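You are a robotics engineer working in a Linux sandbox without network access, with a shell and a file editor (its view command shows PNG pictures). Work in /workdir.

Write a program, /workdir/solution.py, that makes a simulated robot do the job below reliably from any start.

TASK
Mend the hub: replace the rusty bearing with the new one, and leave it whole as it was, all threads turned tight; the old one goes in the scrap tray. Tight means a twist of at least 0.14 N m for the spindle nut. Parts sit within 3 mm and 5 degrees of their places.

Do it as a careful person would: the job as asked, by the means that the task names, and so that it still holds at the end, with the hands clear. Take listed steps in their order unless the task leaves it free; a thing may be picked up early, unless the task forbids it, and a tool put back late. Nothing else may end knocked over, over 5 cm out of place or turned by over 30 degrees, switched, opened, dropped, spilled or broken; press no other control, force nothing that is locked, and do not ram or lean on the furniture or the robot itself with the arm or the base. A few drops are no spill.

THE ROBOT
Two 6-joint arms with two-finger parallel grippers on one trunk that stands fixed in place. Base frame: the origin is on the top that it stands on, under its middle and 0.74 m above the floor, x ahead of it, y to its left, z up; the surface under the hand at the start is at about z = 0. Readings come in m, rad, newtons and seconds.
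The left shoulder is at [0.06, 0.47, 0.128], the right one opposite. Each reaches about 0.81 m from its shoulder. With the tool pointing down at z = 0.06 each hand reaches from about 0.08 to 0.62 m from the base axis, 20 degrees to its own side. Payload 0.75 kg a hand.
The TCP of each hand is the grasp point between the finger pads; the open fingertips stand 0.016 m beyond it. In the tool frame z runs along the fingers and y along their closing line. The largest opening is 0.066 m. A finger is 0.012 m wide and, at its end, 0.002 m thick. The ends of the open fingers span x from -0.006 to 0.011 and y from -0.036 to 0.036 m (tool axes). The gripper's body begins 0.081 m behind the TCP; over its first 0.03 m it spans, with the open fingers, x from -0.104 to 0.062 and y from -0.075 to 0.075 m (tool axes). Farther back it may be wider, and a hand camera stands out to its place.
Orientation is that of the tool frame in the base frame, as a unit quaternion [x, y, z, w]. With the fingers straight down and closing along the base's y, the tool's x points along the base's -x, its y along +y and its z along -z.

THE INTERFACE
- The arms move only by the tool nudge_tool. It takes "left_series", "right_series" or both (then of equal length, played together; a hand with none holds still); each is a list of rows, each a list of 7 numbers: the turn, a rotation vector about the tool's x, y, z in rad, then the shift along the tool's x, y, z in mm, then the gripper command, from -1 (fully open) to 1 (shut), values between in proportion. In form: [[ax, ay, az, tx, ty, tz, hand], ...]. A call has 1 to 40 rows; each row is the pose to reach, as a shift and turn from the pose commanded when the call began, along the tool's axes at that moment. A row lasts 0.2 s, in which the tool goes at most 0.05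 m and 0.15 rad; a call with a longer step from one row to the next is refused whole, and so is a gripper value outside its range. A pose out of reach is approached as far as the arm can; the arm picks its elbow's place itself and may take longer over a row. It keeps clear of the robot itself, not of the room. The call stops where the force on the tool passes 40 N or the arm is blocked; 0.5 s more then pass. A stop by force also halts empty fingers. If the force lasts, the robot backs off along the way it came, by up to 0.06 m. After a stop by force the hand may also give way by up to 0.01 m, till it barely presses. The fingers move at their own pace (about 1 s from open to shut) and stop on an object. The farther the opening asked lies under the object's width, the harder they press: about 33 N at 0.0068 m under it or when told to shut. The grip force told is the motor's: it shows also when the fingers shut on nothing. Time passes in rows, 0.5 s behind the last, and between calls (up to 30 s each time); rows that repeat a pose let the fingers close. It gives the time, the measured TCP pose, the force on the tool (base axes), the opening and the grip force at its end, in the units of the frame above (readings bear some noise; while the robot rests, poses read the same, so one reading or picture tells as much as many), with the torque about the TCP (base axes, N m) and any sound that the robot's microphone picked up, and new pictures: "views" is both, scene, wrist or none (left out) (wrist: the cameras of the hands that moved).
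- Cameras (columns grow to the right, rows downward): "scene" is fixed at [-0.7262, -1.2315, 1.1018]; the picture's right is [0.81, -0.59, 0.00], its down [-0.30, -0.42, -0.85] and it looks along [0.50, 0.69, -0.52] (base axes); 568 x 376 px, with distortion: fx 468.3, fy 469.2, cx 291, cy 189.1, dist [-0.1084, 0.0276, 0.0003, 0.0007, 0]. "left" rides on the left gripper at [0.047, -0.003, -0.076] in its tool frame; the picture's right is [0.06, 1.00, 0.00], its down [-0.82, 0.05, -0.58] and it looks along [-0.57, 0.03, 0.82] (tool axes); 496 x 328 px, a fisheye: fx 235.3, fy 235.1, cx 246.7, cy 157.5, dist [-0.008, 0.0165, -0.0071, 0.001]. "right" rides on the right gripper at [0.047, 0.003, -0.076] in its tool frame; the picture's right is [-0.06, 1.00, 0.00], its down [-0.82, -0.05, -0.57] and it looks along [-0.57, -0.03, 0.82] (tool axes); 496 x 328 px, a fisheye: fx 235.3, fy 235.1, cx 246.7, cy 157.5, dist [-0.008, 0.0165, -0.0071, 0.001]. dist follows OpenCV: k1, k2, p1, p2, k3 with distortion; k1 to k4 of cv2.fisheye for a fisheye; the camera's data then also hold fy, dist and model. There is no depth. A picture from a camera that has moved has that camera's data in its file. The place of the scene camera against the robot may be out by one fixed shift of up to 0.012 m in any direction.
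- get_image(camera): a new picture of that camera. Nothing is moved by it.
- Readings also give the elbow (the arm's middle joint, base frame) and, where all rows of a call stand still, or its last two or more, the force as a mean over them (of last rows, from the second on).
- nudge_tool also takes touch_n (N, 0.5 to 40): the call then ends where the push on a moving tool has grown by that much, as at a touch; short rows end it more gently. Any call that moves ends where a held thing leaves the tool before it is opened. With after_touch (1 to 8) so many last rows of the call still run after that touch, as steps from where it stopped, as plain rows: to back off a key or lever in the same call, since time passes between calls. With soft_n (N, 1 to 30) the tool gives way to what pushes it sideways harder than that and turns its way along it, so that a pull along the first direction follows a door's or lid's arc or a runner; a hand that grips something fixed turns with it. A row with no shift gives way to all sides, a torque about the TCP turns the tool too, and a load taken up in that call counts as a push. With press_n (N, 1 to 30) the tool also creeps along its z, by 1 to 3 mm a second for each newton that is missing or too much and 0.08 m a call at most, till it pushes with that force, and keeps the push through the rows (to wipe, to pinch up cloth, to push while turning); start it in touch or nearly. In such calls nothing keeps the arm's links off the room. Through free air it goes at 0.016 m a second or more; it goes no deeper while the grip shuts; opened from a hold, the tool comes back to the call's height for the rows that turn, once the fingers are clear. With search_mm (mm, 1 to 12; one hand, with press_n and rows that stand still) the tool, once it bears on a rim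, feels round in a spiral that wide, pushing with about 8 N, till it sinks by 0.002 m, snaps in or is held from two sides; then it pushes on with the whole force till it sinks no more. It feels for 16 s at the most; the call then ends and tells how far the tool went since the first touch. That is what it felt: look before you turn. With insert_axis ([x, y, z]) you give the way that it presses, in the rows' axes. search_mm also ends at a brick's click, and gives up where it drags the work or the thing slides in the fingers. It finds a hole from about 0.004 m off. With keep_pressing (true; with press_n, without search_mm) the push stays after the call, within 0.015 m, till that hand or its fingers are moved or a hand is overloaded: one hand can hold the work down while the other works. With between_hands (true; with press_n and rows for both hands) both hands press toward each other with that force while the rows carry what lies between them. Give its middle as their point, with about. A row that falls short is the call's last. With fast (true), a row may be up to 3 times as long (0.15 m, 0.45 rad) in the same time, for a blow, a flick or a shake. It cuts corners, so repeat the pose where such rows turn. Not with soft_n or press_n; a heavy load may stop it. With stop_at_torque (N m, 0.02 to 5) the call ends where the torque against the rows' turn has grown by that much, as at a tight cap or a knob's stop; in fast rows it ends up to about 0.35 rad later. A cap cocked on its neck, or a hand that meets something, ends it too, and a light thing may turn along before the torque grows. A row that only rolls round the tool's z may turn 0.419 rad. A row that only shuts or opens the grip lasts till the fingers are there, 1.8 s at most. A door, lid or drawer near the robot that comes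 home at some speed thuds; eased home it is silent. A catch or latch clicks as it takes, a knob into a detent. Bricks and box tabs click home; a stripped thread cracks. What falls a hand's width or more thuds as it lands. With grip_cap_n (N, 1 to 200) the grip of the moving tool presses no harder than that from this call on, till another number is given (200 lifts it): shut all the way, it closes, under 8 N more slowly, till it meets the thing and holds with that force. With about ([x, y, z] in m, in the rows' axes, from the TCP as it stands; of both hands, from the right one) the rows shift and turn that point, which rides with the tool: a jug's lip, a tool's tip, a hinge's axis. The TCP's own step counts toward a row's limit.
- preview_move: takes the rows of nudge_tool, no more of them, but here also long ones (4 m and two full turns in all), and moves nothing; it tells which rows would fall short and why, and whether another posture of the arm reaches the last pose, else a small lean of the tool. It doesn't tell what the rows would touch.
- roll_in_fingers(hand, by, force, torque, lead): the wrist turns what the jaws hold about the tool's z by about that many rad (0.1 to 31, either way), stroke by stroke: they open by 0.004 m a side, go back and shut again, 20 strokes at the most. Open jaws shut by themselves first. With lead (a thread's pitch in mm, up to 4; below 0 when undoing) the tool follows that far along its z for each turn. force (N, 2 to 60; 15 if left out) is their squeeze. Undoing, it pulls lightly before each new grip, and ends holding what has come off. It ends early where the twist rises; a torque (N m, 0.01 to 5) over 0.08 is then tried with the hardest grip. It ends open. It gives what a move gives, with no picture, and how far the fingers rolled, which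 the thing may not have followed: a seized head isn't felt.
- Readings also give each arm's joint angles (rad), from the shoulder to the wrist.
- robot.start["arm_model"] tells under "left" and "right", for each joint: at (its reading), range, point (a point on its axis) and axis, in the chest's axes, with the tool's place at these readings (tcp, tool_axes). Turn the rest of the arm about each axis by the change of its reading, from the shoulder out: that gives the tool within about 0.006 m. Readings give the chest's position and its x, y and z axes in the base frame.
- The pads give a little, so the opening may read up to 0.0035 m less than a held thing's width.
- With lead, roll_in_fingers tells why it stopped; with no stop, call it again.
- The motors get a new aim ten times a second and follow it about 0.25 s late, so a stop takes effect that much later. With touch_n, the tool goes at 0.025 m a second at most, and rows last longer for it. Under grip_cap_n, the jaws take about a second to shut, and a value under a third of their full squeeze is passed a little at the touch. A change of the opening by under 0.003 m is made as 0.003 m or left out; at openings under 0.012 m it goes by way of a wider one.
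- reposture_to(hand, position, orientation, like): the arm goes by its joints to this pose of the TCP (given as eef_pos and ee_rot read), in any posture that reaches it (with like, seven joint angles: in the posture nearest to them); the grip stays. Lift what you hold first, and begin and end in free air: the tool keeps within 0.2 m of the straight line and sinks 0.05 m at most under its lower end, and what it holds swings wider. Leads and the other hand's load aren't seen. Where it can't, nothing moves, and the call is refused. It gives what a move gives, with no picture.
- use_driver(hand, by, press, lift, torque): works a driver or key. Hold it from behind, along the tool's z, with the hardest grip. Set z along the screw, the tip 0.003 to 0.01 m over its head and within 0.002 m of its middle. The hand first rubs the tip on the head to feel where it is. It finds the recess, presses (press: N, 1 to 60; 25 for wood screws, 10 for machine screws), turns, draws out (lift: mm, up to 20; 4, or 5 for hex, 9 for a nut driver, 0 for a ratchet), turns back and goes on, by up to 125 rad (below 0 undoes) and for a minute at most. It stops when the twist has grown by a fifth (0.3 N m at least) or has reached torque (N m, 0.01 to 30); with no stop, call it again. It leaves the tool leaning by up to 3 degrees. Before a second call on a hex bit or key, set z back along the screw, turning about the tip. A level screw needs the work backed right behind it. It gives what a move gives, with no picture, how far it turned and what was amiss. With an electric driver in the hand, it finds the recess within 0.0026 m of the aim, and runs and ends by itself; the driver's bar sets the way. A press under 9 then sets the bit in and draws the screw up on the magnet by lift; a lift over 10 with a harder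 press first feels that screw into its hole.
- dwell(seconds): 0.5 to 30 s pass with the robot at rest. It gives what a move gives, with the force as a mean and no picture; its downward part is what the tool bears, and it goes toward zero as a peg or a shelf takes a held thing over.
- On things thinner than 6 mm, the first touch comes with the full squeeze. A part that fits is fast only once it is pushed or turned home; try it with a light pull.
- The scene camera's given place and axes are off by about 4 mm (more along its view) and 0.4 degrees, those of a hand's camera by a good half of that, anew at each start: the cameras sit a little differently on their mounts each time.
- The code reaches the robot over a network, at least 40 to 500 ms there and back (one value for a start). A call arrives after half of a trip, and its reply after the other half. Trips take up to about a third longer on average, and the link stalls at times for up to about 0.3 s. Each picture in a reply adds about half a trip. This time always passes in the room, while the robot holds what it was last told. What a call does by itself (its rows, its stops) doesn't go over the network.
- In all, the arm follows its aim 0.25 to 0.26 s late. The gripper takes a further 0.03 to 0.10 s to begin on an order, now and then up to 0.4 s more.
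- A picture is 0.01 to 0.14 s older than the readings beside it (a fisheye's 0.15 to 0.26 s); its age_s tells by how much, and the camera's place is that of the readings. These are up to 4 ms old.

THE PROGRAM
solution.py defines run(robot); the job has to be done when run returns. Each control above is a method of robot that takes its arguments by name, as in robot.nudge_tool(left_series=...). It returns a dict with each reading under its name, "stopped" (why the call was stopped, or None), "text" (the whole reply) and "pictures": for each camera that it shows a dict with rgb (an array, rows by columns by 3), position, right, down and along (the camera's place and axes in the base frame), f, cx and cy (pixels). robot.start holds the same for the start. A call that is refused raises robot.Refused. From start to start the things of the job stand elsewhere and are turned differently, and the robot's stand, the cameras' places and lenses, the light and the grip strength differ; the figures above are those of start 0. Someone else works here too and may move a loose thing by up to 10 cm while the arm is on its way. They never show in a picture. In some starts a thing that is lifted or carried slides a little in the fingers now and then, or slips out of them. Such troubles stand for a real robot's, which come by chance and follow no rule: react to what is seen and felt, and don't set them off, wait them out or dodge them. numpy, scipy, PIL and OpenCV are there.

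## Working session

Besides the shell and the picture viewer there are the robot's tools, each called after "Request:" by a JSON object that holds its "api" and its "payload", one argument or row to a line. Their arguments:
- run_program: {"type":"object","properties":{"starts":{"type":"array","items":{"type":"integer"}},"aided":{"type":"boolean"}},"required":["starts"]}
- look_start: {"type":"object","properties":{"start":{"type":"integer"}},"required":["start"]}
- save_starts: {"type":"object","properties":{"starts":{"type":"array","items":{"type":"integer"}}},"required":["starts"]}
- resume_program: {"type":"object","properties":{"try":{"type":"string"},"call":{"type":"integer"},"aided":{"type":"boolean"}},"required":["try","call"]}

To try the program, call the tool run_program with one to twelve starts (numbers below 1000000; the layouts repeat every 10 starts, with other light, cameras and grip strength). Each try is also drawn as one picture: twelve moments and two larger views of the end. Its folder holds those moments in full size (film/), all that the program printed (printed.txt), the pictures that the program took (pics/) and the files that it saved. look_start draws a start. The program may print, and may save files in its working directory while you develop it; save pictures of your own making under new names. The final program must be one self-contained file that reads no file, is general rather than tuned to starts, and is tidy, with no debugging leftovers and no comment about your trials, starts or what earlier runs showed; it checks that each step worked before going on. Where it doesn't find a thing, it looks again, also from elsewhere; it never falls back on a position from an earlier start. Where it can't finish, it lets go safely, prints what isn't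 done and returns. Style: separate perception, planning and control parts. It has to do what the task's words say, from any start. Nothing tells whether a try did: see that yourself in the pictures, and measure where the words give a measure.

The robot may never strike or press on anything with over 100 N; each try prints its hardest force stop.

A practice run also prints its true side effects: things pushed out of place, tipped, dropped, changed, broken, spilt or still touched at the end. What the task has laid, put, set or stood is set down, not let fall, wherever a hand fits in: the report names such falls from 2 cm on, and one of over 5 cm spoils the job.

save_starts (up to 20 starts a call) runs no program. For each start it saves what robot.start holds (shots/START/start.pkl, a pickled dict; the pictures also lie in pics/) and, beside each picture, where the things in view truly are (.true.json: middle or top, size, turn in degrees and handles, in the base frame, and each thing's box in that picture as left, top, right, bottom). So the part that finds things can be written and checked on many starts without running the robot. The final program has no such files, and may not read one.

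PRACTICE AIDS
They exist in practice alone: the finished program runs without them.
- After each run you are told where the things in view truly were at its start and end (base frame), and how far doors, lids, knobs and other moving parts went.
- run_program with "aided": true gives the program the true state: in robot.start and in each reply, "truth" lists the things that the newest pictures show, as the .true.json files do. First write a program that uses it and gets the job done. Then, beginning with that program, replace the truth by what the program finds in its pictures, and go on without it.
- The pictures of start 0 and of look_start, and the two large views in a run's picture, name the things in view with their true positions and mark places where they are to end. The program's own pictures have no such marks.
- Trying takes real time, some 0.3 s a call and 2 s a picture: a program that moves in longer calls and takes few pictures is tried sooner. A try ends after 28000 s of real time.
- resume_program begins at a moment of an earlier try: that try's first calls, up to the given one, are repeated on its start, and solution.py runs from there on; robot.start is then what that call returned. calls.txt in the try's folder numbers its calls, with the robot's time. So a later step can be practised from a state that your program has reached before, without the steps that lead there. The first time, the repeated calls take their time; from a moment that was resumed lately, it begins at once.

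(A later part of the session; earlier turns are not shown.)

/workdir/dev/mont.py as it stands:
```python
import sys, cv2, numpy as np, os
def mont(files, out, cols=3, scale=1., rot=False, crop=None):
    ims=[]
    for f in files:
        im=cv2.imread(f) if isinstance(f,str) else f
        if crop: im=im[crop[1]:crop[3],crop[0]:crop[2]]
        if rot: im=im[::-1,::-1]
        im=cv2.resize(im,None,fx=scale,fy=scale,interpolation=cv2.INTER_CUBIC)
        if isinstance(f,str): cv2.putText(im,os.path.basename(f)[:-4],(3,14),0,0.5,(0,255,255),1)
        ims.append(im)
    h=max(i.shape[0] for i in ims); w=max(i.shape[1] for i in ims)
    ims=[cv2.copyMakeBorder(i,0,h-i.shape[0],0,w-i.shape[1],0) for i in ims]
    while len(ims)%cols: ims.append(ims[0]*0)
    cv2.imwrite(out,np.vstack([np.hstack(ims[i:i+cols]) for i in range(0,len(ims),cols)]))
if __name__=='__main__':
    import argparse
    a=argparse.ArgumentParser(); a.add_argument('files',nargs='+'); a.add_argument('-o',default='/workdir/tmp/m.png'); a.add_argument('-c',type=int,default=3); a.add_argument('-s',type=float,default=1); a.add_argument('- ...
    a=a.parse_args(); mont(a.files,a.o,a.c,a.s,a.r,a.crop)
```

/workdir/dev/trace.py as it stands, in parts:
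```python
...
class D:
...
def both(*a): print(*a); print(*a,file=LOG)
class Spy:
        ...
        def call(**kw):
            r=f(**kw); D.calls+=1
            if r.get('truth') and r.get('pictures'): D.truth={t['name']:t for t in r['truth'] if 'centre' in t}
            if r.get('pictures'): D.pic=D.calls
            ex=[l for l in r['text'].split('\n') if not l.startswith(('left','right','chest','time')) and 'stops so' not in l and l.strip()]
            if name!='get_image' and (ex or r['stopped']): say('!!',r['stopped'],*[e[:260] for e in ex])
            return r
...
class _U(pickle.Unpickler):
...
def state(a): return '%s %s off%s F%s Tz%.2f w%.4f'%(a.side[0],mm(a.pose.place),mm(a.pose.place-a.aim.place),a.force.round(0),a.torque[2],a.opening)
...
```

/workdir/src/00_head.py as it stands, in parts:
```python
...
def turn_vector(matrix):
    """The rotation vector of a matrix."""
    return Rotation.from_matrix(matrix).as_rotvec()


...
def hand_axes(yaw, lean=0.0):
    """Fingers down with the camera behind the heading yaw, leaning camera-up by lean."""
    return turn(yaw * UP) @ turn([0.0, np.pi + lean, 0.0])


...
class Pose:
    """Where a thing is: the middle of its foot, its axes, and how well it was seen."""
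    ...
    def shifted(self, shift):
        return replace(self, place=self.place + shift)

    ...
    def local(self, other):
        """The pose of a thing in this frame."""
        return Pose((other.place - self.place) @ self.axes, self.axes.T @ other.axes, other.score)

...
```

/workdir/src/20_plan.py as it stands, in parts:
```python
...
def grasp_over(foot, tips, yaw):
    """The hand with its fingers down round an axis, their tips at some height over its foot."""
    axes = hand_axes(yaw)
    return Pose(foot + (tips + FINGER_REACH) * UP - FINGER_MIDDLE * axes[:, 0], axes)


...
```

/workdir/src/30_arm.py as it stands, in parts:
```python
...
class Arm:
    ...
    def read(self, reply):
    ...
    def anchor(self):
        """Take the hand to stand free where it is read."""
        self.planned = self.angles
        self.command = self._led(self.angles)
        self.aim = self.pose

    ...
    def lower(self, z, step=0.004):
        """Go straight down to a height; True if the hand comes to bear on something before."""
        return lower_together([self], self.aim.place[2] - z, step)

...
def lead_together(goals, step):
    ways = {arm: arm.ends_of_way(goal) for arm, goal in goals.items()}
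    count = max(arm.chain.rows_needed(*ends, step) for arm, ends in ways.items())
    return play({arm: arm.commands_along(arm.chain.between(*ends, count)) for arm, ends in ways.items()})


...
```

Request:
{"api": "resume_program", "payload": {
  "try": "runs/039_start10",
  "call": 222,
  "aided": true
}}

```text
start 10: the program ran to its end; ended at 488 s after 3 calls; force stops 0; side effects: hub body is still touched; picture: runs/040_start10/film.png
truly, at the start (base frame, m): new bearing middle [0.151, -0.19, 0.008], turned 143.0 degrees; four-stud hub middle [0.14, 0.05, 0.076], turned -90.0 degrees; red grease cap middle [0.14, 0.05, 0.125], turned -90.0 degrees; scrap tray top [0.054, 0.26, 0.004], turned -103.0 degrees; hub leaflet middle [0.447, 0.123, 0.133], turned -99.0 degrees; scrap tray middle [0.054, 0.26, 0.014], turned -103.0 degrees
truly, at the end (base frame, m): new bearing middle [0.151, -0.19, 0.008], turned 143.0 degrees; four-stud hub middle [0.14, 0.05, 0.087], turned -95.0 degrees; small outer bearing middle [0.14, 0.051, 0.114], turned -94.0 degrees; spindle washer middle [0.24, 0.239, 0.002], turned -154.0 degrees; spindle nut middle [0.182, 0.2, 0.008], turned 127.0 degrees; red grease cap middle [0.258, 0.129, 0.018], turned 168.0 degrees; scrap tray top [0.054, 0.26, 0.004], turned -103.0 degrees; scrap tray middle [0.054, 0.26, 0.014], turned -103.0 degrees; hub leaflet middle [0.447, 0.123, 0.133], turned -99.0 degrees
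time_s: 485.5
left_eef_pos: [0.1064, 0.0918, 0.1242]
left_ee_rot: [-0.627, 0.736, -0.147, -0.211]
left_contact_force: [-0.3, -1.6, 0.6]
left_mean force: [0.83, -1.6, -9.79]
left_torque: [0.01, -0.12, -0.01]
left_gripper_width: 0.0
left_grasp_force: 25.6
left_joint angles: [1.321, -0.119, 0.0, 2.157, 0.396, 0.677, 2.473]
left_elbow: [0.066, 0.447, 0.4329]
right_eef_pos: [0.1779, 0.0017, 0.1022]
right_ee_rot: [0.619, 0.76, 0.129, -0.151]
right_contact_force: [-1.9, -1.1, -4.7]
right_mean force: [-1.72, 3.45, -17.48]
right_torque: [0.2, -0.24, -0.08]
right_gripper_width: 0.011
right_grasp_force: 32.7
right_joint angles: [1.248, 0.278, 0.0, 1.684, 0.255, 0.841, 2.478]
right_elbow: [0.104, -0.338, 0.4001]
left joints allow a turn about the tool's z of: [5.411, -0.524]
right joints allow a turn about the tool's z of: [0.524, -5.411]
chest position: [-0.0, 0.0001, 0.1278]
chest axes: [[1.0, 0.0, 0.0], [0.0, 1.0, 0.0], [0.0, 0.0, 1.0]]
stopped in row 6 (left hand): the held thing left the tool; the commanded pose is now the measured one
{'name': 'four-stud hub', 'centre': [0.14, 0.05, 0.087], 'size': [0.126, 0.126, 0.072], 'yaw': -94.0, 'tilt': 6, 'foot_top_z': [0.043, 0.131]}
{'name': 'small outer bearing', 'centre': [0.14, 0.051, 0.114], 'size': [0.038, 0.038, 0.016], 'yaw': -94.0, 'tilt': 1, 'foot_top_z': [0.105, 0.122]}
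{'name': 'hub leaflet', 'centre': [0.447, 0.123, 0.133], 'size': [0.42, 0.193, 0.265], 'yaw': -99.0, 'tilt': 0, 'foot_top_z': [0.0, 0.265]}
```

Request:
{"api": "resume_program", "payload": {
  "try": "runs/039_start19",
  "call": 220,
  "aided": true
}}

```text
start 19: the program ran to its end; ended at 391 s after 3 calls; force stops 0; side effects: hub body is still touched; hub body does not stay where it was left; picture: runs/041_start19/film.png
truly, at the start (base frame, m): new bearing middle [0.158, -0.238, 0.008], turned -88.0 degrees; four-stud hub middle [0.14, 0.05, 0.076], turned -90.0 degrees; red grease cap middle [0.14, 0.05, 0.125], turned -90.0 degrees; scrap tray top [0.194, 0.287, 0.004], turned -74.0 degrees; hub leaflet middle [0.393, 0.109, 0.133], turned -90.0 degrees; scrap tray middle [0.194, 0.287, 0.014], turned -74.0 degrees
truly, at the end (base frame, m): new bearing middle [0.158, -0.238, 0.008], turned -88.0 degrees; four-stud hub middle [0.142, 0.048, 0.124], turned -79.0 degrees; small outer bearing middle [0.141, 0.039, 0.143], turned -79.0 degrees; spindle washer middle [0.053, 0.266, 0.002], turned -88.0 degrees; spindle nut middle [0.005, 0.173, 0.008], turned -89.0 degrees; red grease cap middle [0.074, 0.186, 0.018], turned 141.0 degrees; scrap tray top [0.194, 0.287, 0.004], turned -74.0 degrees; hub leaflet middle [0.393, 0.109, 0.133], turned -90.0 degrees; scrap tray middle [0.194, 0.287, 0.014], turned -74.0 degrees
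time_s: 390.2
left_eef_pos: [0.1708, 0.086, 0.1622]
left_ee_rot: [-0.621, 0.746, -0.141, -0.196]
left_contact_force: [-1.7, -4.3, -6.7]
left_mean force: [-3.77, -7.67, -23.18]
left_torque: [-0.03, -0.22, 0.16]
left_gripper_width: 0.0113
left_grasp_force: 33.1
left_joint angles: [1.141, -0.073, 0.0, 1.96, 0.389, 0.902, 2.339]
left_elbow: [0.076, 0.436, 0.4319]
right_eef_pos: [0.1054, 0.0111, 0.184]
right_ee_rot: [0.631, 0.727, 0.119, -0.245]
right_contact_force: [-1.2, -2.7, -2.4]
right_mean force: [0.37, 0.75, -7.19]
right_torque: [0.26, -0.14, -0.12]
right_gripper_width: 0.0
right_grasp_force: 25.7
right_joint angles: [1.349, 0.141, 0.0, 1.639, 0.393, 0.937, 2.613]
right_elbow: [0.0819, -0.3709, 0.4168]
left joints allow a turn about the tool's z of: [5.411, -0.698]
right joints allow a turn about the tool's z of: [0.349, -5.585]
chest position: [0.0001, -0.0001, 0.1281]
chest axes: [[1.0, 0.0, -0.0001], [0.0, 1.0, 0.0], [0.0001, 0.0, 1.0]]
stopped in row 6 (right hand): the held thing left the tool; the commanded pose is now the measured one
{'name': 'four-stud hub', 'centre': [0.142, 0.048, 0.124], 'size': [0.126, 0.126, 0.072], 'yaw': -79.0, 'tilt': 22, 'foot_top_z': [0.06, 0.187]}
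{'name': 'small outer bearing', 'centre': [0.141, 0.039, 0.144], 'size': [0.038, 0.038, 0.016], 'yaw': -79.0, 'tilt': 22, 'foot_top_z': [0.127, 0.16]}
{'name': 'hub leaflet', 'centre': [0.393, 0.109, 0.133], 'size': [0.42, 0.193, 0.265], 'yaw': -90.0, 'tilt': 0, 'foot_top_z': [0.0, 0.265]}
```

```bash
cd /workdir; cat > solution.py <<'E'
import numpy as np
def run(robot):
    r=robot.start
    for s in ('left','right'): print(s,r[s+'_eef_pos'],r[s+'_gripper_width'],r[s+'_grasp_force'],r[s+'_contact_force'])
    for c in ('left','right'):
        p=robot.get_image(camera=c)
    for t in p.get('truth',[]):
        if 'stud' in t['name']: print(t)
E
```

```text
(no output)
```

Request:
{"api": "resume_program", "payload": {
  "try": "runs/039_start10",
  "call": 221,
  "aided": true
}}

```text
start 10: the program ran to its end; ended at 484 s after 2 calls; force stops 0; side effects: hub body is still touched; picture: runs/042_start10/film.png
truly, at the start (base frame, m): new bearing middle [0.151, -0.19, 0.008], turned 143.0 degrees; four-stud hub middle [0.14, 0.05, 0.076], turned -90.0 degrees; red grease cap middle [0.14, 0.05, 0.125], turned -90.0 degrees; scrap tray top [0.054, 0.26, 0.004], turned -103.0 degrees; hub leaflet middle [0.447, 0.123, 0.133], turned -99.0 degrees; scrap tray middle [0.054, 0.26, 0.014], turned -103.0 degrees
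truly, at the end (base frame, m): new bearing middle [0.151, -0.19, 0.008], turned 143.0 degrees; four-stud hub middle [0.139, 0.051, 0.077], turned -92.0 degrees; small outer bearing middle [0.14, 0.05, 0.099], turned -92.0 degrees; spindle washer middle [0.24, 0.239, 0.002], turned -154.0 degrees; spindle nut middle [0.182, 0.2, 0.008], turned 127.0 degrees; red grease cap middle [0.258, 0.129, 0.018], turned 168.0 degrees; scrap tray top [0.054, 0.26, 0.004], turned -103.0 degrees; scrap tray middle [0.054, 0.26, 0.014], turned -103.0 degrees; hub leaflet middle [0.447, 0.123, 0.133], turned -99.0 degrees
left [0.1081, 0.0949, 0.0947] 0.011 32.8 [2.6, -6.3, -15.3]
right [0.1768, 0.0028, 0.0854] 0.011 32.7 [-0.4, 6.2, -13.0]
{'name': 'four-stud hub', 'centre': [0.139, 0.051, 0.077], 'size': [0.126, 0.126, 0.072], 'yaw': -92.0, 'tilt': 0, 'foot_top_z': [0.041, 0.114]}
```

Request:
{"api": "resume_program", "payload": {
  "try": "runs/039_start19",
  "call": 219,
  "aided": true
}}

```text
start 19: the program ran to its end; ended at 388 s after 2 calls; force stops 0; side effects: hub body is still touched; picture: runs/043_start19/film.png
truly, at the start (base frame, m): new bearing middle [0.158, -0.238, 0.008], turned -88.0 degrees; four-stud hub middle [0.14, 0.05, 0.076], turned -90.0 degrees; red grease cap middle [0.14, 0.05, 0.125], turned -90.0 degrees; scrap tray top [0.194, 0.287, 0.004], turned -74.0 degrees; hub leaflet middle [0.393, 0.109, 0.133], turned -90.0 degrees; scrap tray middle [0.194, 0.287, 0.014], turned -74.0 degrees
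truly, at the end (base frame, m): new bearing middle [0.158, -0.238, 0.008], turned -88.0 degrees; four-stud hub middle [0.141, 0.052, 0.124], turned -90.0 degrees; small outer bearing middle [0.142, 0.05, 0.146], turned -90.0 degrees; spindle washer middle [0.053, 0.266, 0.002], turned -88.0 degrees; spindle nut middle [0.005, 0.173, 0.008], turned -89.0 degrees; red grease cap middle [0.074, 0.186, 0.018], turned 141.0 degrees; scrap tray top [0.194, 0.287, 0.004], turned -74.0 degrees; hub leaflet middle [0.393, 0.109, 0.133], turned -90.0 degrees; scrap tray middle [0.194, 0.287, 0.014], turned -74.0 degrees
left [0.1773, 0.0888, 0.1432] 0.011 33.1 [-1.7, 1.8, -17.2]
right [0.1095, 0.0078, 0.1475] 0.011 32.9 [1.5, -1.0, -13.7]
{'name': 'four-stud hub', 'centre': [0.141, 0.052, 0.124], 'size': [0.126, 0.126, 0.072], 'yaw': -90.0, 'tilt': 2, 'foot_top_z': [0.086, 0.163]}
```

```bash
cd /workdir; ls runs/042*/pics runs/043*/pics; python3 dev/mont.py $(ls runs/042*/pics/*_left.png | tail -1) $(ls runs/042*/pics/*_right.png | tail -1) $(ls runs/043*/pics/*_left.png | tail -1) $(ls runs/043*/pics/*_right.png | tail -1) -c 2 -s 3 --crop 150 70 350 220
```

```text
runs/042_start10/pics:
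263_left.json
263_left.png
264_right.json
264_right.png

runs/043_start19/pics:
259_left.json
259_left.png
260_right.json
260_right.png
```

View /workdir/tmp/m.png

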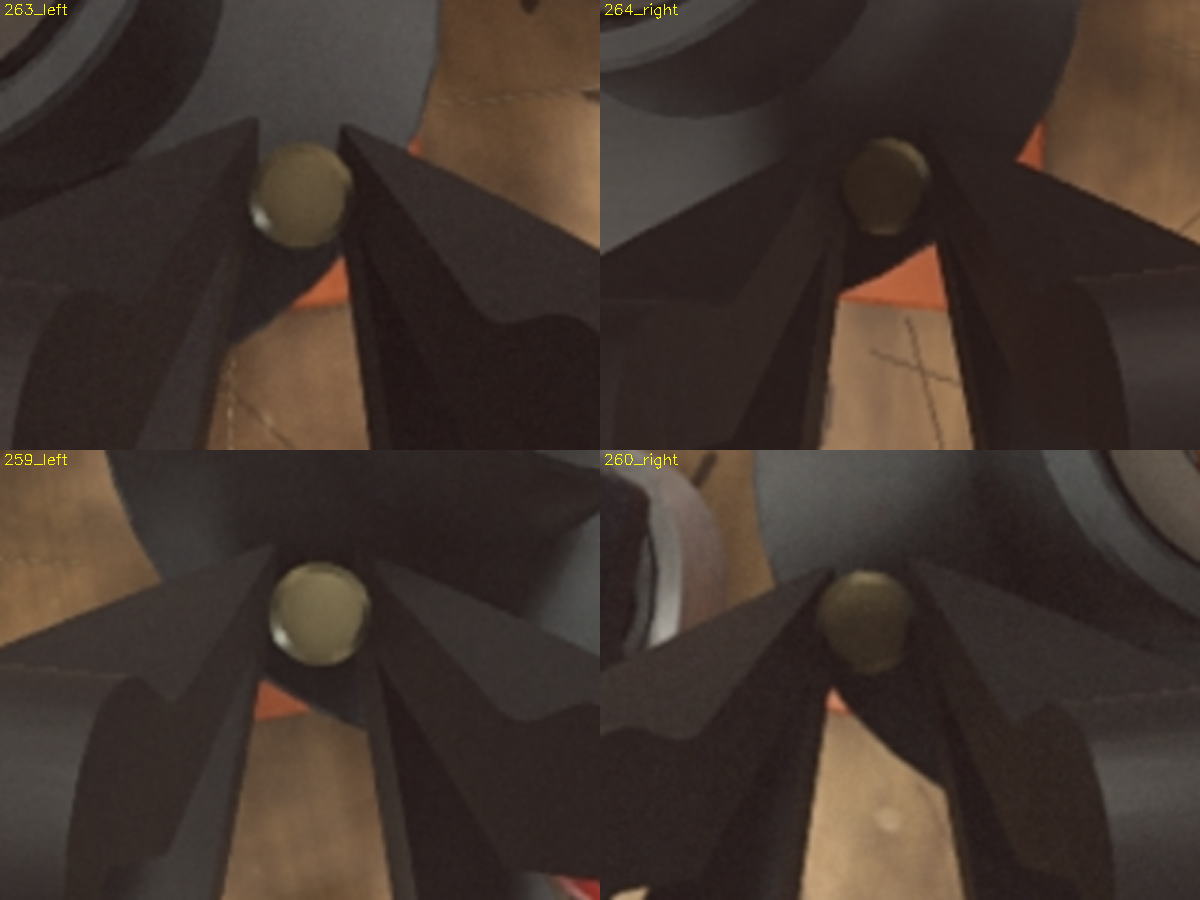

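```bash
cd /workdir
awk '/> lift_hub/{p=1} /=== step 5/{p=0} p' runs/039_start20/trace.txt | grep -E "carry|grip_hub" | cut -c1-200; cat > solution.py <<'E'
import numpy as np
def show(robot,r,tag):
    print(tag,r['stopped'],[l for l in r['text'].split('\n') if 'heard' in l])
    for s in ('left','right'): print(' ',s,r[s+'_eef_pos'],r[s+'_gripper_width'],r[s+'_contact_force'],r[s+'_torque'])
    for c in ('left','right','scene'):
        p=robot.get_image(camera=c)
    for t in p.get('truth',[]):
        if 'stud' in t['name'] or 'outer' in t['name']: print(' ',t)
def run(robot):
    r=robot.nudge_tool(right_series=[[0,0,0,0,0,0,0.3]]*4)
    show(robot,r,'opened')
E
```

```text
 194    > grip_hub P([140.1  52.1  40. ] tilt 0.0 yaw -44 s0.00)
 212    < grip_hub {left:[-0.3, -0.3, 0.9] right:[0.7, -1.3, 1.3]}
 213    . carry n1  l [108.9  96.2  92.1] off[ 0.9  1.9 -8.5] F[  1.  -6. -17.] Tz0.05 w0.0112 r [171.3  10.6  90.7] off[-2.6 -2.5 -9.5] F[ -0.   3. -14.] Tz-0.03 w0.0112
 214    . carry n1  l [107.7  96.2 113. ] off[  1.    3.2 -11.1] F[  2.  -3. -16.] Tz0.14 w0.0112 r [172.   11.  110.5] off[ -4.9  -4.  -14.2] F[ -2.   2. -15.] Tz0.00 w0.0109
 215    . carry n1  l [107.4  95.6 139.7] off[  1.1   3.6 -12. ] F[  2.  -1. -16.] Tz0.18 w0.0112 r [175.3  12.3 136.8] off[ -4.2  -3.9 -17.6] F[ -1.   2. -14.] Tz0.14 w0.0112
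 216    . carry n1  l [106.7  94.8 166.5] off[  0.7   3.  -11.1] F[  0.  -2. -15.] Tz0.14 w0.0112 r [177.5  13.  163.9] off[ -1.5  -2.9 -18.9] F[ -0.   2. -16.] Tz0.09 w0.0112
 217    . carry n1  l [105.2  93.3 191.9] off[-0.9  0.6 -9.8] F[  1.  -2. -13.] Tz0.01 w0.0112 r [177.2  11.1 190.3] off[  0.6  -3.5 -18.8] F[  2.   3. -16.] Tz0.04 w0.0112
 218    . carry n1  l [151.6  18.4 194.7] off[-1.5  0.4 -5.7] F[-5. 11. -9.] Tz-0.04 w0.0112 r [221.1 -64.  194. ] off[  0.4  -1.3 -15. ] F[ 7. 17. -8.] Tz0.00 w0.0112
 219    . carry n1  l [199.4 -56.9 120.7] off[ 1.1  0.  -5.6] F[-4. 10. -4.] Tz-0.24 w0.0112 r [ 260.5 -140.8  123.9] off[ -3.9  -1.9 -11.3] F[ 2.  7. -6.] Tz0.24 w0.0109
 221    . carry n2  l [201.4 -57.   71.9] off[ 7.9  3.6 -8.4] F[ 0.  8. -4.] Tz-0.08 w0.0112 r [ 262.6 -137.1   76.2] off[-5.7 -0.9 -3.9] F[-2.  1. -2.] Tz0.30 w0.0112
```

Request:
{"api": "resume_program", "payload": {
  "try": "runs/039_start20",
  "call": 218,
  "aided": true
}}

```text
start 20: the program ran to its end; ended at 483 s after 4 calls; force stops 0; side effects: none; picture: runs/044_start20/film.png
truly, at the start (base frame, m): new bearing middle [0.151, -0.19, 0.008], turned 143.0 degrees; four-stud hub middle [0.14, 0.05, 0.076], turned -90.0 degrees; red grease cap middle [0.14, 0.05, 0.125], turned -90.0 degrees; scrap tray top [0.054, 0.26, 0.004], turned -103.0 degrees; hub leaflet middle [0.447, 0.123, 0.133], turned -99.0 degrees; scrap tray middle [0.054, 0.26, 0.014], turned -103.0 degrees
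truly, at the end (base frame, m): new bearing middle [0.151, -0.19, 0.008], turned 143.0 degrees; bearing spacer middle [0.14, 0.05, 0.075], turned -90.0 degrees; four-stud hub middle [-0.075, -0.1, 0.036], turned -143.0 degrees; small outer bearing middle [0.12, -0.118, 0.008], turned -93.0 degrees; spindle washer middle [0.25, 0.228, 0.002], turned 177.0 degrees; spindle nut middle [0.182, 0.198, 0.008], turned -54.0 degrees; red grease cap middle [0.26, 0.129, 0.018], turned 167.0 degrees; rusty bearing middle [0.14, 0.05, 0.053], turned -92.0 degrees; scrap tray top [0.054, 0.26, 0.004], turned -103.0 degrees; hub leaflet middle [0.447, 0.123, 0.133], turned -99.0 degrees; scrap tray middle [0.054, 0.26, 0.014], turned -103.0 degrees
opened stopped in row 2 (left hand): the held thing left the tool; the commanded pose is now the measured one []
  left [0.1542, 0.0171, 0.1911] 0.0 [-0.9, 4.3, -2.6] [-0.21, -0.03, 0.07]
  right [0.2259, -0.0702, 0.1867] 0.023 [-1.1, -1.2, -0.8] [0.06, -0.15, -0.02]
  {'name': 'four-stud hub', 'centre': [-0.075, -0.1, 0.036], 'size': [0.126, 0.126, 0.072], 'yaw': -143.0, 'tilt': 180, 'foot_top_z': [0.0, 0.072]}
  {'name': 'small outer bearing', 'centre': [0.12, -0.118, 0.008], 'size': [0.038, 0.038, 0.016], 'yaw': -93.0, 'tilt': 0, 'foot_top_z': [0.0, 0.016]}
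```

```bash
cd /workdir; python3 dev/mont.py runs/044*/pics/*_left.png runs/044*/pics/*_right.png -c 2 -s 1.2
```

```text
(no output)
```

View /workdir/tmp/m.png

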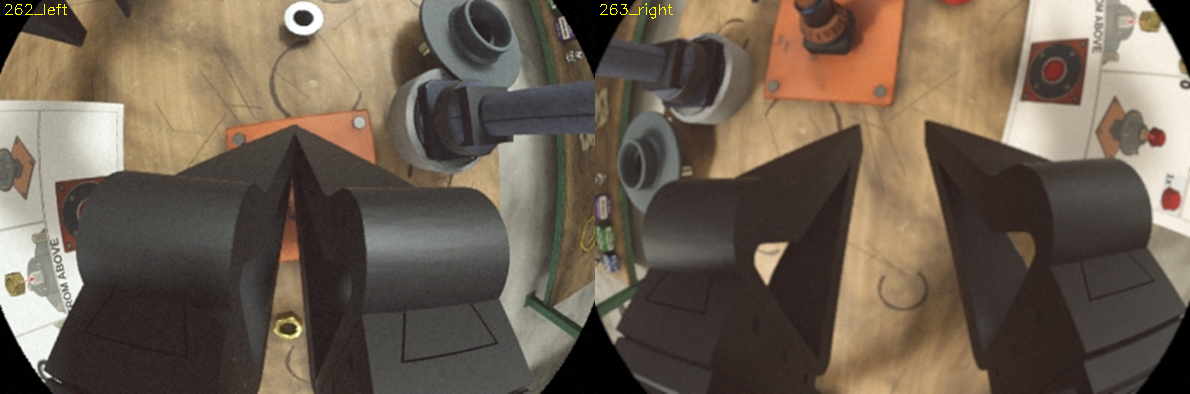

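```bash
cd /workdir; cat > dev/exp.py <<'E'
"""exp.py RUN STEP FILE : program = src + trace + FILE (defines exp(job)); job state from step STEP, arms re-read from robot.start"""
import sys,glob,base64,zlib
src=''.join(open(f).read() for f in sorted(glob.glob('/workdir/src/*.py'))); a=sys.argv[1:]
resume=base64.b64encode(zlib.compress(open(f'/workdir/runs/{a[0]}/state_{int(a[1]):02d}.pkl','rb').read())).decode()
src+=open('/workdir/dev/trace.py').read()+f'\nRESUME={resume!r}\nLAST=99\n'+open(a[2]).read()+'''
def truth(*words,cam='scene'):
    p=D.spy.get_image(camera=cam)
    for t in p.get('truth',[]):
        if 'centre' in t and any(w in t['name'] for w in words): both('   T',t['name'],t['centre'],'tilt',t['tilt'],'yaw',t['yaw'])
def run(robot):
    D.spy=Spy(robot)
    first,D.calls,job=_U(io.BytesIO(zlib.decompress(base64.b64decode(RESUME)))).load()
    D.job=job
    for a in job.arms:
        a.read(robot.start); a.anchor(); a.jaw=1.0 if robot.start[a.side+'_grasp_force']>10 else float(np.clip(1-2*a.opening/FULL_OPENING,-1,1))
    try: exp(job)
    except Exception: both('=== CRASH',traceback.format_exc())
'''
open('/workdir/solution.py','w').write(src); compile(src,'s','exec')
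E
cat > tmp/x1.py <<'E'
def exp(job):
    l,r=job.arms
    truth('stud','outer',cam='right')
    for k in range(5):
        lead_together({l:l.aim.shifted(-0.008*UP)},0.004) if k==0 else None
        both(k,l.lower(l.aim.place[2]-0.02),state(l))
        truth('stud','outer',cam='right')
E
python3 dev/exp.py 039_start19 4 tmp/x1.py
```

```text
(no output)
```

Request:
{"api": "resume_program", "payload": {
  "try": "runs/039_start19",
  "call": 220,
  "aided": true
}}

```text
start 19: the program ran to its end; ended at 421 s after 28 calls; force stops 1, the hardest at 41 N; side effects: hub body is still touched; picture: runs/045_start19/film.png
truly, at the start (base frame, m): new bearing middle [0.158, -0.238, 0.008], turned -88.0 degrees; four-stud hub middle [0.14, 0.05, 0.076], turned -90.0 degrees; red grease cap middle [0.14, 0.05, 0.125], turned -90.0 degrees; scrap tray top [0.194, 0.287, 0.004], turned -74.0 degrees; hub leaflet middle [0.393, 0.109, 0.133], turned -90.0 degrees; scrap tray middle [0.194, 0.287, 0.014], turned -74.0 degrees
truly, at the end (base frame, m): new bearing middle [0.158, -0.238, 0.008], turned -88.0 degrees; four-stud hub middle [0.14, 0.051, 0.077], turned -99.0 degrees; small outer bearing middle [0.14, 0.045, 0.124], turned -85.0 degrees; spindle washer middle [0.053, 0.266, 0.002], turned -88.0 degrees; spindle nut middle [0.005, 0.173, 0.008], turned -89.0 degrees; red grease cap middle [0.074, 0.186, 0.018], turned 141.0 degrees; scrap tray top [0.194, 0.287, 0.004], turned -74.0 degrees; hub leaflet middle [0.393, 0.109, 0.133], turned -90.0 degrees; scrap tray middle [0.194, 0.287, 0.014], turned -74.0 degrees
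   T four-stud hub [0.142, 0.048, 0.124] tilt 22 yaw -79.0
   T small outer bearing [0.141, 0.039, 0.144] tilt 22 yaw -79.0
0 False l [173.2  88.5 120. ] off[  2.5   2.5 -10.9] F[ 0. -2.  0.] Tz-0.13 w0.0110
   T four-stud hub [0.14, 0.048, 0.094] tilt 10 yaw -85.0
   T small outer bearing [0.14, 0.045, 0.124] tilt 37 yaw -84.0
1 True l [173.7  89.  107.7] off[ 3.   3.  -7.2] F[2. 1. 8.] Tz-0.26 w0.0110
   T four-stud hub [0.14, 0.048, 0.084] tilt 7 yaw -85.0
   T small outer bearing [0.14, 0.045, 0.124] tilt 37 yaw -84.0
2 True l [177.3  87.5  93.6] off[6.6 1.5 2.7] F[ 3.  7. 19.] Tz-0.39 w0.0110
   T four-stud hub [0.14, 0.049, 0.077] tilt 2 yaw -91.0
   T small outer bearing [0.14, 0.045, 0.124] tilt 37 yaw -84.0
3 True l [179.7  82.9  86.5] off[ 9.  -3.1 11.6] F[ 4.  7. 25.] Tz-0.33 w0.0113
   T four-stud hub [0.14, 0.05, 0.077] tilt 3 yaw -97.0
   T small outer bearing [0.14, 0.045, 0.124] tilt 37 yaw -84.0
4 True l [181.1  82.4  86.3] off[0. 0. 0.] F[-0.  2.  3.] Tz0.01 w0.0113
   T four-stud hub [0.14, 0.051, 0.077] tilt 4 yaw -99.0
   T small outer bearing [0.14, 0.045, 0.124] tilt 37 yaw -85.0
```

```bash
cd /workdir; cat runs/045*/trace.txt | cut -c1-150; python3 dev/mont.py runs/045*/pics/*_right.png -c 3 -s 1.3 --crop 90 0 400 260
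```

```text
   T four-stud hub [0.142, 0.048, 0.124] tilt 22 yaw -79.0
   T small outer bearing [0.141, 0.039, 0.144] tilt 22 yaw -79.0
 194    .. l [170.2  87.5 142.6] off[-0.5  1.5 -8.3] F[0. 0. 5.] Tz-0.27 w0.0110
 195    .. l [172.6  87.2 139.7] off[ 1.9  1.2 -7.2] F[0. 1. 5.] Tz-0.20 w0.0110
 196    .. l [173.4  87.4 137.2] off[ 2.7  1.4 -5.7] F[3. 0. 5.] Tz-0.08 w0.0110
 197    .. l [173.2  88.  130.9] off[ 2.5  2.  -8. ] F[ 2. -1.  5.] Tz-0.17 w0.0110
 198    .. l [172.8  88.5 124.1] off[  2.1   2.5 -10.8] F[ 0. -2. -0.] Tz-0.04 w0.0110
 199    .. l [173.2  88.5 120. ] off[  2.5   2.5 -10.9] F[ 0. -2.  0.] Tz-0.13 w0.0110
 199  . lower n5 False l [173.2  88.5 120. ] off[  2.5   2.5 -10.9] F[ 0. -2.  0.] Tz-0.13 w0.0110
0 False l [173.2  88.5 120. ] off[  2.5   2.5 -10.9] F[ 0. -2.  0.] Tz-0.13 w0.0110
   T four-stud hub [0.14, 0.048, 0.094] tilt 10 yaw -85.0
   T small outer bearing [0.14, 0.045, 0.124] tilt 37 yaw -84.0
 201    .. l [173.3  88.6 116.7] off[  2.6   2.6 -10.2] F[ 1. -1.  2.] Tz-0.17 w0.0110
 202    .. l [172.8  88.9 111.8] off[  2.1   2.9 -11.1] F[ 1. -2. -0.] Tz-0.16 w0.0110
 203    .. l [173.   89.1 108.9] off[  2.3   3.1 -10. ] F[1. 0. 3.] Tz-0.21 w0.0110
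 204    .. l [173.7  89.  107.7] off[ 3.   3.  -7.2] F[2. 1. 8.] Tz-0.26 w0.0110
 204  . lower n4 True l [173.7  89.  107.7] off[ 3.   3.  -7.2] F[2. 1. 8.] Tz-0.26 w0.0110
1 True l [173.7  89.  107.7] off[ 3.   3.  -7.2] F[2. 1. 8.] Tz-0.26 w0.0110
   T four-stud hub [0.14, 0.048, 0.084] tilt 7 yaw -85.0
   T small outer bearing [0.14, 0.045, 0.124] tilt 37 yaw -84.0
 206    .. l [174.1  88.6 106.6] off[ 3.4  2.6 -4.3] F[ 2.  1. 10.] Tz-0.22 w0.0110
 207    .. l [175.3  88.  103.4] off[ 4.6  2.  -3.5] F[2. 2. 9.] Tz-0.25 w0.0110
 208    .. l [175.5  88.5 100.2] off[ 4.8  2.5 -2.7] F[ 4.  2. 12.] Tz-0.27 w0.0110
 209    .. l [175.6  88.6  97.1] off[ 4.9  2.6 -1.8] F[ 2.  4. 12.] Tz-0.23 w0.0110
 210    .. l [176.4  88.1  94.3] off[ 5.7  2.1 -0.6] F[ 4.  5. 14.] Tz-0.27 w0.0110
 211    .. l [177.3  87.5  93.6] off[6.6 1.5 2.7] F[ 3.  7. 19.] Tz-0.39 w0.0110
 211  . lower n6 True l [177.3  87.5  93.6] off[6.6 1.5 2.7] F[ 3.  7. 19.] Tz-0.39 w0.0110
2 True l [177.3  87.5  93.6] off[6.6 1.5 2.7] F[ 3.  7. 19.] Tz-0.39 w0.0110
   T four-stud hub [0.14, 0.049, 0.077] tilt 2 yaw -91.0
   T small outer bearing [0.14, 0.045, 0.124] tilt 37 yaw -84.0
 213    .. l [178.   86.6  93.1] off[7.3 0.6 6.2] F[ 2.  8. 21.] Tz-0.33 w0.0110
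 214    .. l [178.7  85.4  91.8] off[ 8.  -0.6  8.9] F[ 4.  7. 22.] Tz-0.27 w0.0110
 215    .. l [179.6  83.2  89.1] off[ 8.9 -2.8 10.2] F[ 4.  7. 24.] Tz-0.27 w0.0113
 216    .. l [179.7  82.9  86.5] off[ 9.  -3.1 11.6] F[ 4.  7. 25.] Tz-0.33 w0.0113
 216  . lower n4 True l [179.7  82.9  86.5] off[ 9.  -3.1 11.6] F[ 4.  7. 25.] Tz-0.33 w0.0113
3 True l [179.7  82.9  86.5] off[ 9.  -3.1 11.6] F[ 4.  7. 25.] Tz-0.33 w0.0113
   T four-stud hub [0.14, 0.05, 0.077] tilt 3 yaw -97.0
   T small outer bearing [0.14, 0.045, 0.124] tilt 37 yaw -84.0
 218    .. l [180.6  82.7  86. ] off[ 9.9 -3.3 15.1] F[ 7.  7. 34.] Tz-0.50 w0.0113
 219  !! stopped in row 4 (left hand): the force on the tool passed its limit at 41 N (the readings are from after the stop); the commanded pose is no
 219    .. l [181.1  82.4  86.3] off[0. 0. 0.] F[-0.  2.  3.] Tz0.01 w0.0113
 219  . lower n2 True l [181.1  82.4  86.3] off[0. 0. 0.] F[-0.  2.  3.] Tz0.01 w0.0113
4 True l [181.1  82.4  86.3] off[0. 0. 0.] F[-0.  2.  3.] Tz0.01 w0.0113
   T four-stud hub [0.14, 0.051, 0.077] tilt 4 yaw -99.0
   T small outer bearing [0.14, 0.045, 0.124] tilt 37 yaw -85.0
```

View /workdir/tmp/m.png

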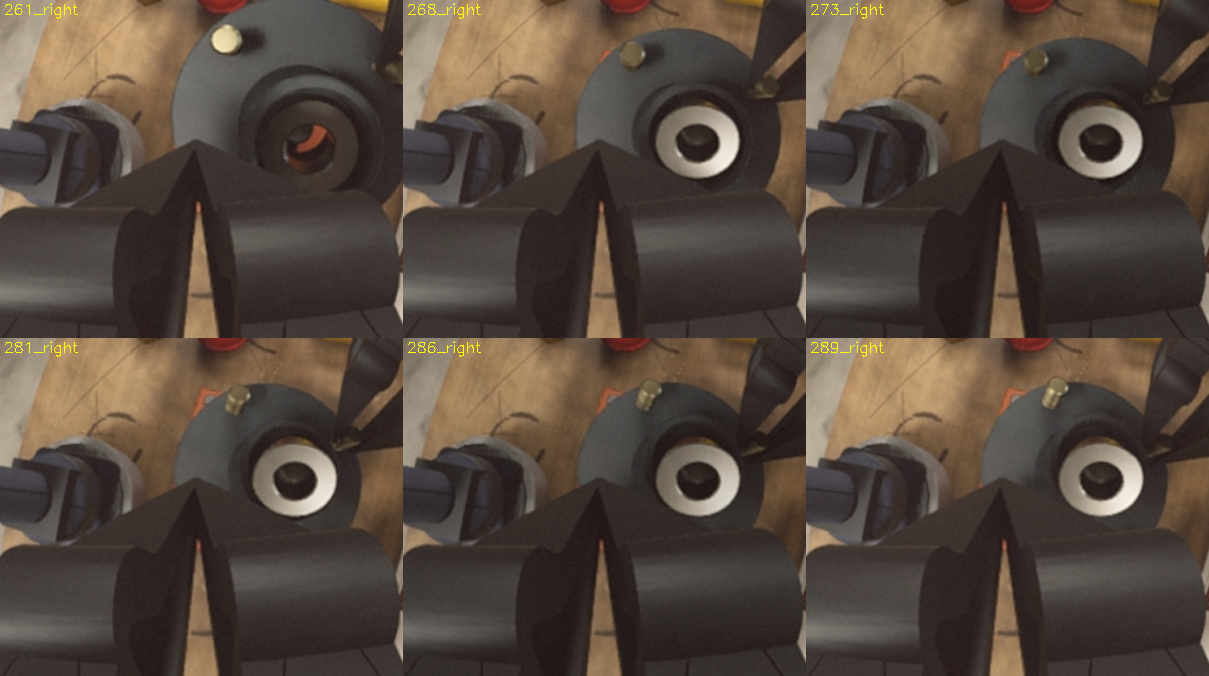

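```bash
cd /workdir; for r in runs/038_start*/printed.txt runs/039_start*/trace.txt; do grep -oE "the (left|right) tool went since the first touch: \[[^]]*\]" $r | head -1 | sed "s|^|$r |"; done; for h in 0.061 0.119 0.045; do echo "== $h"; for r in runs/038_start*/printed.txt runs/039_start*/trace.txt; do awk -v h=$h '$0 ~ "slide_down .* "h {p=1;next} /\. lower/{p=0} p' $r | awk '/\.\. /{gsub(/[][]/," "); z=$6; f=$14+0; if(f>7) printf " %d/%d", z, f} END{printf " |"}' ; done; echo; done; grep -E "fit_hub|=== step" runs/038_start1/printed.txt | cut -c1-140 | tail -22
```

```text
runs/038_start0/printed.txt the left tool went since the first touch: [-0.0002, 0.002, -0.0106]
runs/038_start1/printed.txt the right tool went since the first touch: [0.0009, 0.0052, -0.0073]
runs/038_start6/printed.txt the left tool went since the first touch: [0.0003, -0.0004, -0.0096]
runs/038_start7/printed.txt the left tool went since the first touch: [0.0, 0.0002, -0.0018]
runs/039_start12/trace.txt the left tool went since the first touch: [-0.0001, -0.0014, -0.0111]
runs/039_start14/trace.txt the left tool went since the first touch: [-0.0001, 0.0001, -0.0008]
runs/039_start15/trace.txt the left tool went since the first touch: [0.0002, -0.0023, -0.0027]
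== 0.061
 133/8 88/16 | 88/15 | 85/10 85/17 | 88/9 88/13 | 87/12 | 86/15 | 88/14 | 88/10 88/13 | 87/10 87/16 | 88/12 | | 88/17 | 87/10 87/15 | 87/11 87/18 | 88/12 | 87/13 | 88/14 | 87/10 87/19 | | 147/11 85/12 85/18 | | 85/12 |
== 0.119
 140/16 | 140/8 140/14 | 138/12 | 139/16 | 141/15 | 141/11 141/18 | 141/17 | 143/11 143/16 | 140/9 140/17 | 143/11 143/17 | | 141/9 141/14 | 142/13 | | | | | 139/10 139/16 | | 139/14 | | 140/8 140/11 |
== 0.045
 64/8 64/12 | 66/16 | 63/13 | 64/12 | 63/9 62/14 | 63/10 63/15 | 63/8 63/11 | 67/8 | 64/11 64/16 | 64/9 63/10 | | 66/12 | 63/12 | 63/12 | 64/8 64/13 | 62/9 62/15 | 64/9 63/11 | 67/16 | | 64/10 63/12 | | 63/14 |
  32    ~ fit_hub pic 32 P([138.2 -52.8  41.3] tilt 0.1 yaw -42 s0.56) our-stud hub d[-1.8 -2.8  1.3] t0 y-90.0
  34    ~ fit_hub pic 34 P([135.4 -52.7  39.9] tilt 0.1 yaw -42 s0.56) our-stud hub d[-4.6 -2.7 -0.1] t0 y-90.0
=== step 2 after call 62 time None
=== step 3 after call 156 time None
=== step 4 after call 186 time None
 200     ~ fit_hub pic 200 P([135.9 -54.1  39.6] tilt 0.4 yaw 44 s0.61) our-stud hub d[-4.1 -4.1 -0.4] t0 y-90.0
 204     ~ fit_hub pic 204 P([135.2 -55.4  38.9] tilt 0.4 yaw -42 s0.59) our-stud hub d[-4.8 -5.4 -1.1] t0 y-90.0
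 206     ~ fit_hub pic 206 P([136.3 -54.   39.6] tilt 0.8 yaw -46 s0.56) our-stud hub d[-3.7 -4.  -0.4] t0 y-90.0
 208     ~ fit_hub pic 208 P([134.3 -54.9  39.6] tilt 0.3 yaw -43 s0.48) our-stud hub d[-5.7 -4.9 -0.4] t0 y-90.0
=== step 5 after call 243 time 430.6
=== step 6 after call 275 time None
=== step 7 after call 315 time 556.7
=== step 8 after call 369 time 565.3
=== step 9 after call 416 time None
 416  > refit_hub
 421    ~ fit_hub pic 421 P([ 170.5 -179.1   -0.2] tilt 0.3 yaw -44 s0.59) our-stud hub d[-4.5 -4.1 -0.2] t0 y-86.0
 425    ~ fit_hub pic 425 P([ 169.4 -181.6   -1.8] tilt 0.8 yaw -41 s0.57) our-stud hub d[-5.6 -6.6 -1.8] t0 y-86.0
 427    ~ fit_hub pic 427 P([ 170.9 -178.6    0. ] tilt 0.6 yaw -42 s0.53) our-stud hub d[-4.1 -3.6  0. ] t0 y-86.0
 429    ~ fit_hub pic 429 P([ 168.5 -181.3   -1.2] tilt 0.8 yaw -38 s0.46) our-stud hub d[-6.5 -6.3 -1.2] t0 y-86.0
=== step 10 after call 471 time 822.7
=== step 11 after call 509 time None
=== step 12 after call 624 time None
```

```bash
cd /workdir; cat > tmp/x2.py <<'E'
def exp(job):
    l,r=job.arms
    a=r
    def rows(poses): return [[*turn_vector(a.reading.local(p).axes).tolist(),*(1000*a.reading.local(p).place).tolist(),-1.0] for p in poses]
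    a.call([[0.0]*6+[-1.0]])
    foot=np.array([-0.005,-0.085,0])
    first=True
    for lean in (0,0.3,-0.3):
      out=[]
      for yaw in range(-30,226,15):
        g=grasp_over(foot,0.005,np.radians(yaw)); g=Pose(g.place,hand_axes(np.radians(yaw),lean))
        p=D.spy.robot.preview_move(right_series=rows([Pose(g.place+[0,-0.1,0.1],g.axes),g]))
        t=p['text']
        if first or yaw in(0,90) and lean==0: both(list(p.keys()),t[:700]); first=False
        out.append((yaw,t))
      import re
      both(lean,[(y,re.findall(r'0\.\d+',t)[:2]) for y,t in out])
E
python3 dev/exp.py 039_start21 7 tmp/x2.py
```

```text
(no output)
```

Request:
{"api": "resume_program", "payload": {
  "try": "runs/039_start21",
  "call": 334,
  "aided": true
}}

```text
start 21: the program ran to its end; ended at 601 s after 55 calls; force stops 0; side effects: none; picture: runs/046_start21/film.png
truly, at the start (base frame, m): new bearing middle [0.027, -0.176, 0.008], turned -72.0 degrees; four-stud hub middle [0.14, -0.05, 0.076], turned -90.0 degrees; red grease cap middle [0.14, -0.05, 0.125], turned -90.0 degrees; scrap tray top [0.164, 0.168, 0.004], turned -91.0 degrees; hub leaflet middle [0.416, 0.058, 0.133], turned -98.0 degrees; scrap tray middle [0.164, 0.168, 0.014], turned -91.0 degrees
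truly, at the end (base frame, m): new bearing middle [-0.002, -0.084, 0.008], turned -67.0 degrees; bearing spacer middle [0.254, -0.246, 0.014], turned -43.0 degrees; four-stud hub middle [0.166, -0.173, 0.036], turned -91.0 degrees; small outer bearing middle [0.166, -0.173, 0.058], turned -80.0 degrees; spindle washer middle [0.244, -0.317, 0.002], turned -26.0 degrees; spindle nut middle [0.176, -0.296, 0.008], turned -6.0 degrees; red grease cap middle [0.029, -0.267, 0.018], turned -69.0 degrees; rusty bearing middle [0.167, 0.165, 0.012], turned -85.0 degrees; scrap tray top [0.164, 0.168, 0.004], turned -91.0 degrees; scrap tray middle [0.164, 0.168, 0.014], turned -91.0 degrees; hub leaflet middle [0.416, 0.058, 0.133], turned -98.0 degrees
['stopped', 'text', 'right hand would fall short', 'truth', 'pictures'] right hand would fall short: row 2 (row 2: the arm would meet the robot's body; short by 0.02 m and 0.0 rad; no clear posture reaches the last pose from here)
['stopped', 'text', 'right hand would fall short', 'truth', 'pictures'] right hand would fall short: row 2 (row 2: the arm would meet the robot's body; short by 0.023 m and 0.0 rad; no clear posture reaches the last pose from here)
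['stopped', 'text', 'right hand would fall short', 'truth', 'pictures'] right hand would fall short: row 2 (row 2: the arm would meet the robot's body; short by 0.069 m and 0.0 rad; no clear posture reaches the last pose from here; it does with the tool turned by [0.0, -0.524, -0.017] rad about the base axes)
0 [(-30, ['0.02', '0.0']), (-15, ['0.024', '0.0']), (0, ['0.023', '0.0']), (15, ['0.023', '0.0']), (30, ['0.019', '0.0']), (45, ['0.006', '0.0']), (60, []), (75, ['0.042', '0.0']), (90, ['0.069', '0.0']), (105, ['0.072', '0.0']), (120, ['0.064', '0.0']), (135, ['0.019', '0.0']), (150, ['0.026', '0.0']), (165, ['0.026', '0.0']), (180, ['0.021', '0.0']), (195, ['0.022', '0.0']), (210, ['0.018', '0.0']), (225, ['0.007', '0.0'])]
0.3 [(-30, ['0.02', '0.0']), (-15, ['0.022', '0.0']), (0, ['0.023', '0.0']), (15, ['0.024', '0.0']), (30, ['0.033', '0.0']), (45, ['0.036', '0.0']), (60, ['0.021', '0.0']), (75, ['0.067', '0.0']), (90, ['0.113', '0.0']), (105, ['0.117', '0.0']), (120, ['0.066', '0.0']), (135, ['0.032', '0.0']), (150, ['0.044', '0.0']), (165, ['0.03', '0.0']), (180, ['0.021', '0.0']), (195, ['0.021', '0.0']), (210, ['0.017', '0.0']), (225, ['0.007', '0.0'])]
-0.3 [(-30, ['0.029', '0.0']), (-15, ['0.03', '0.0']), (0, ['0.023', '0.0']), (15, ['0.021', '0.0']), (30, ['0.016', '0.0']), (45, ['0.004', '0.0']), (60, []), (75, ['0.01', '0.0']), (90, ['0.016', '0.0']), (105, ['0.014', '0.0']), (120, ['0.019', '0.0']), (135, ['0.018', '0.0']), (150, ['0.023', '0.0']), (165, ['0.025', '0.0']), (180, ['0.023', '0.0']), (195, ['0.025', '0.0']), (210, ['0.033', '0.0']), (225, ['0.025', '0.0'])]
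```

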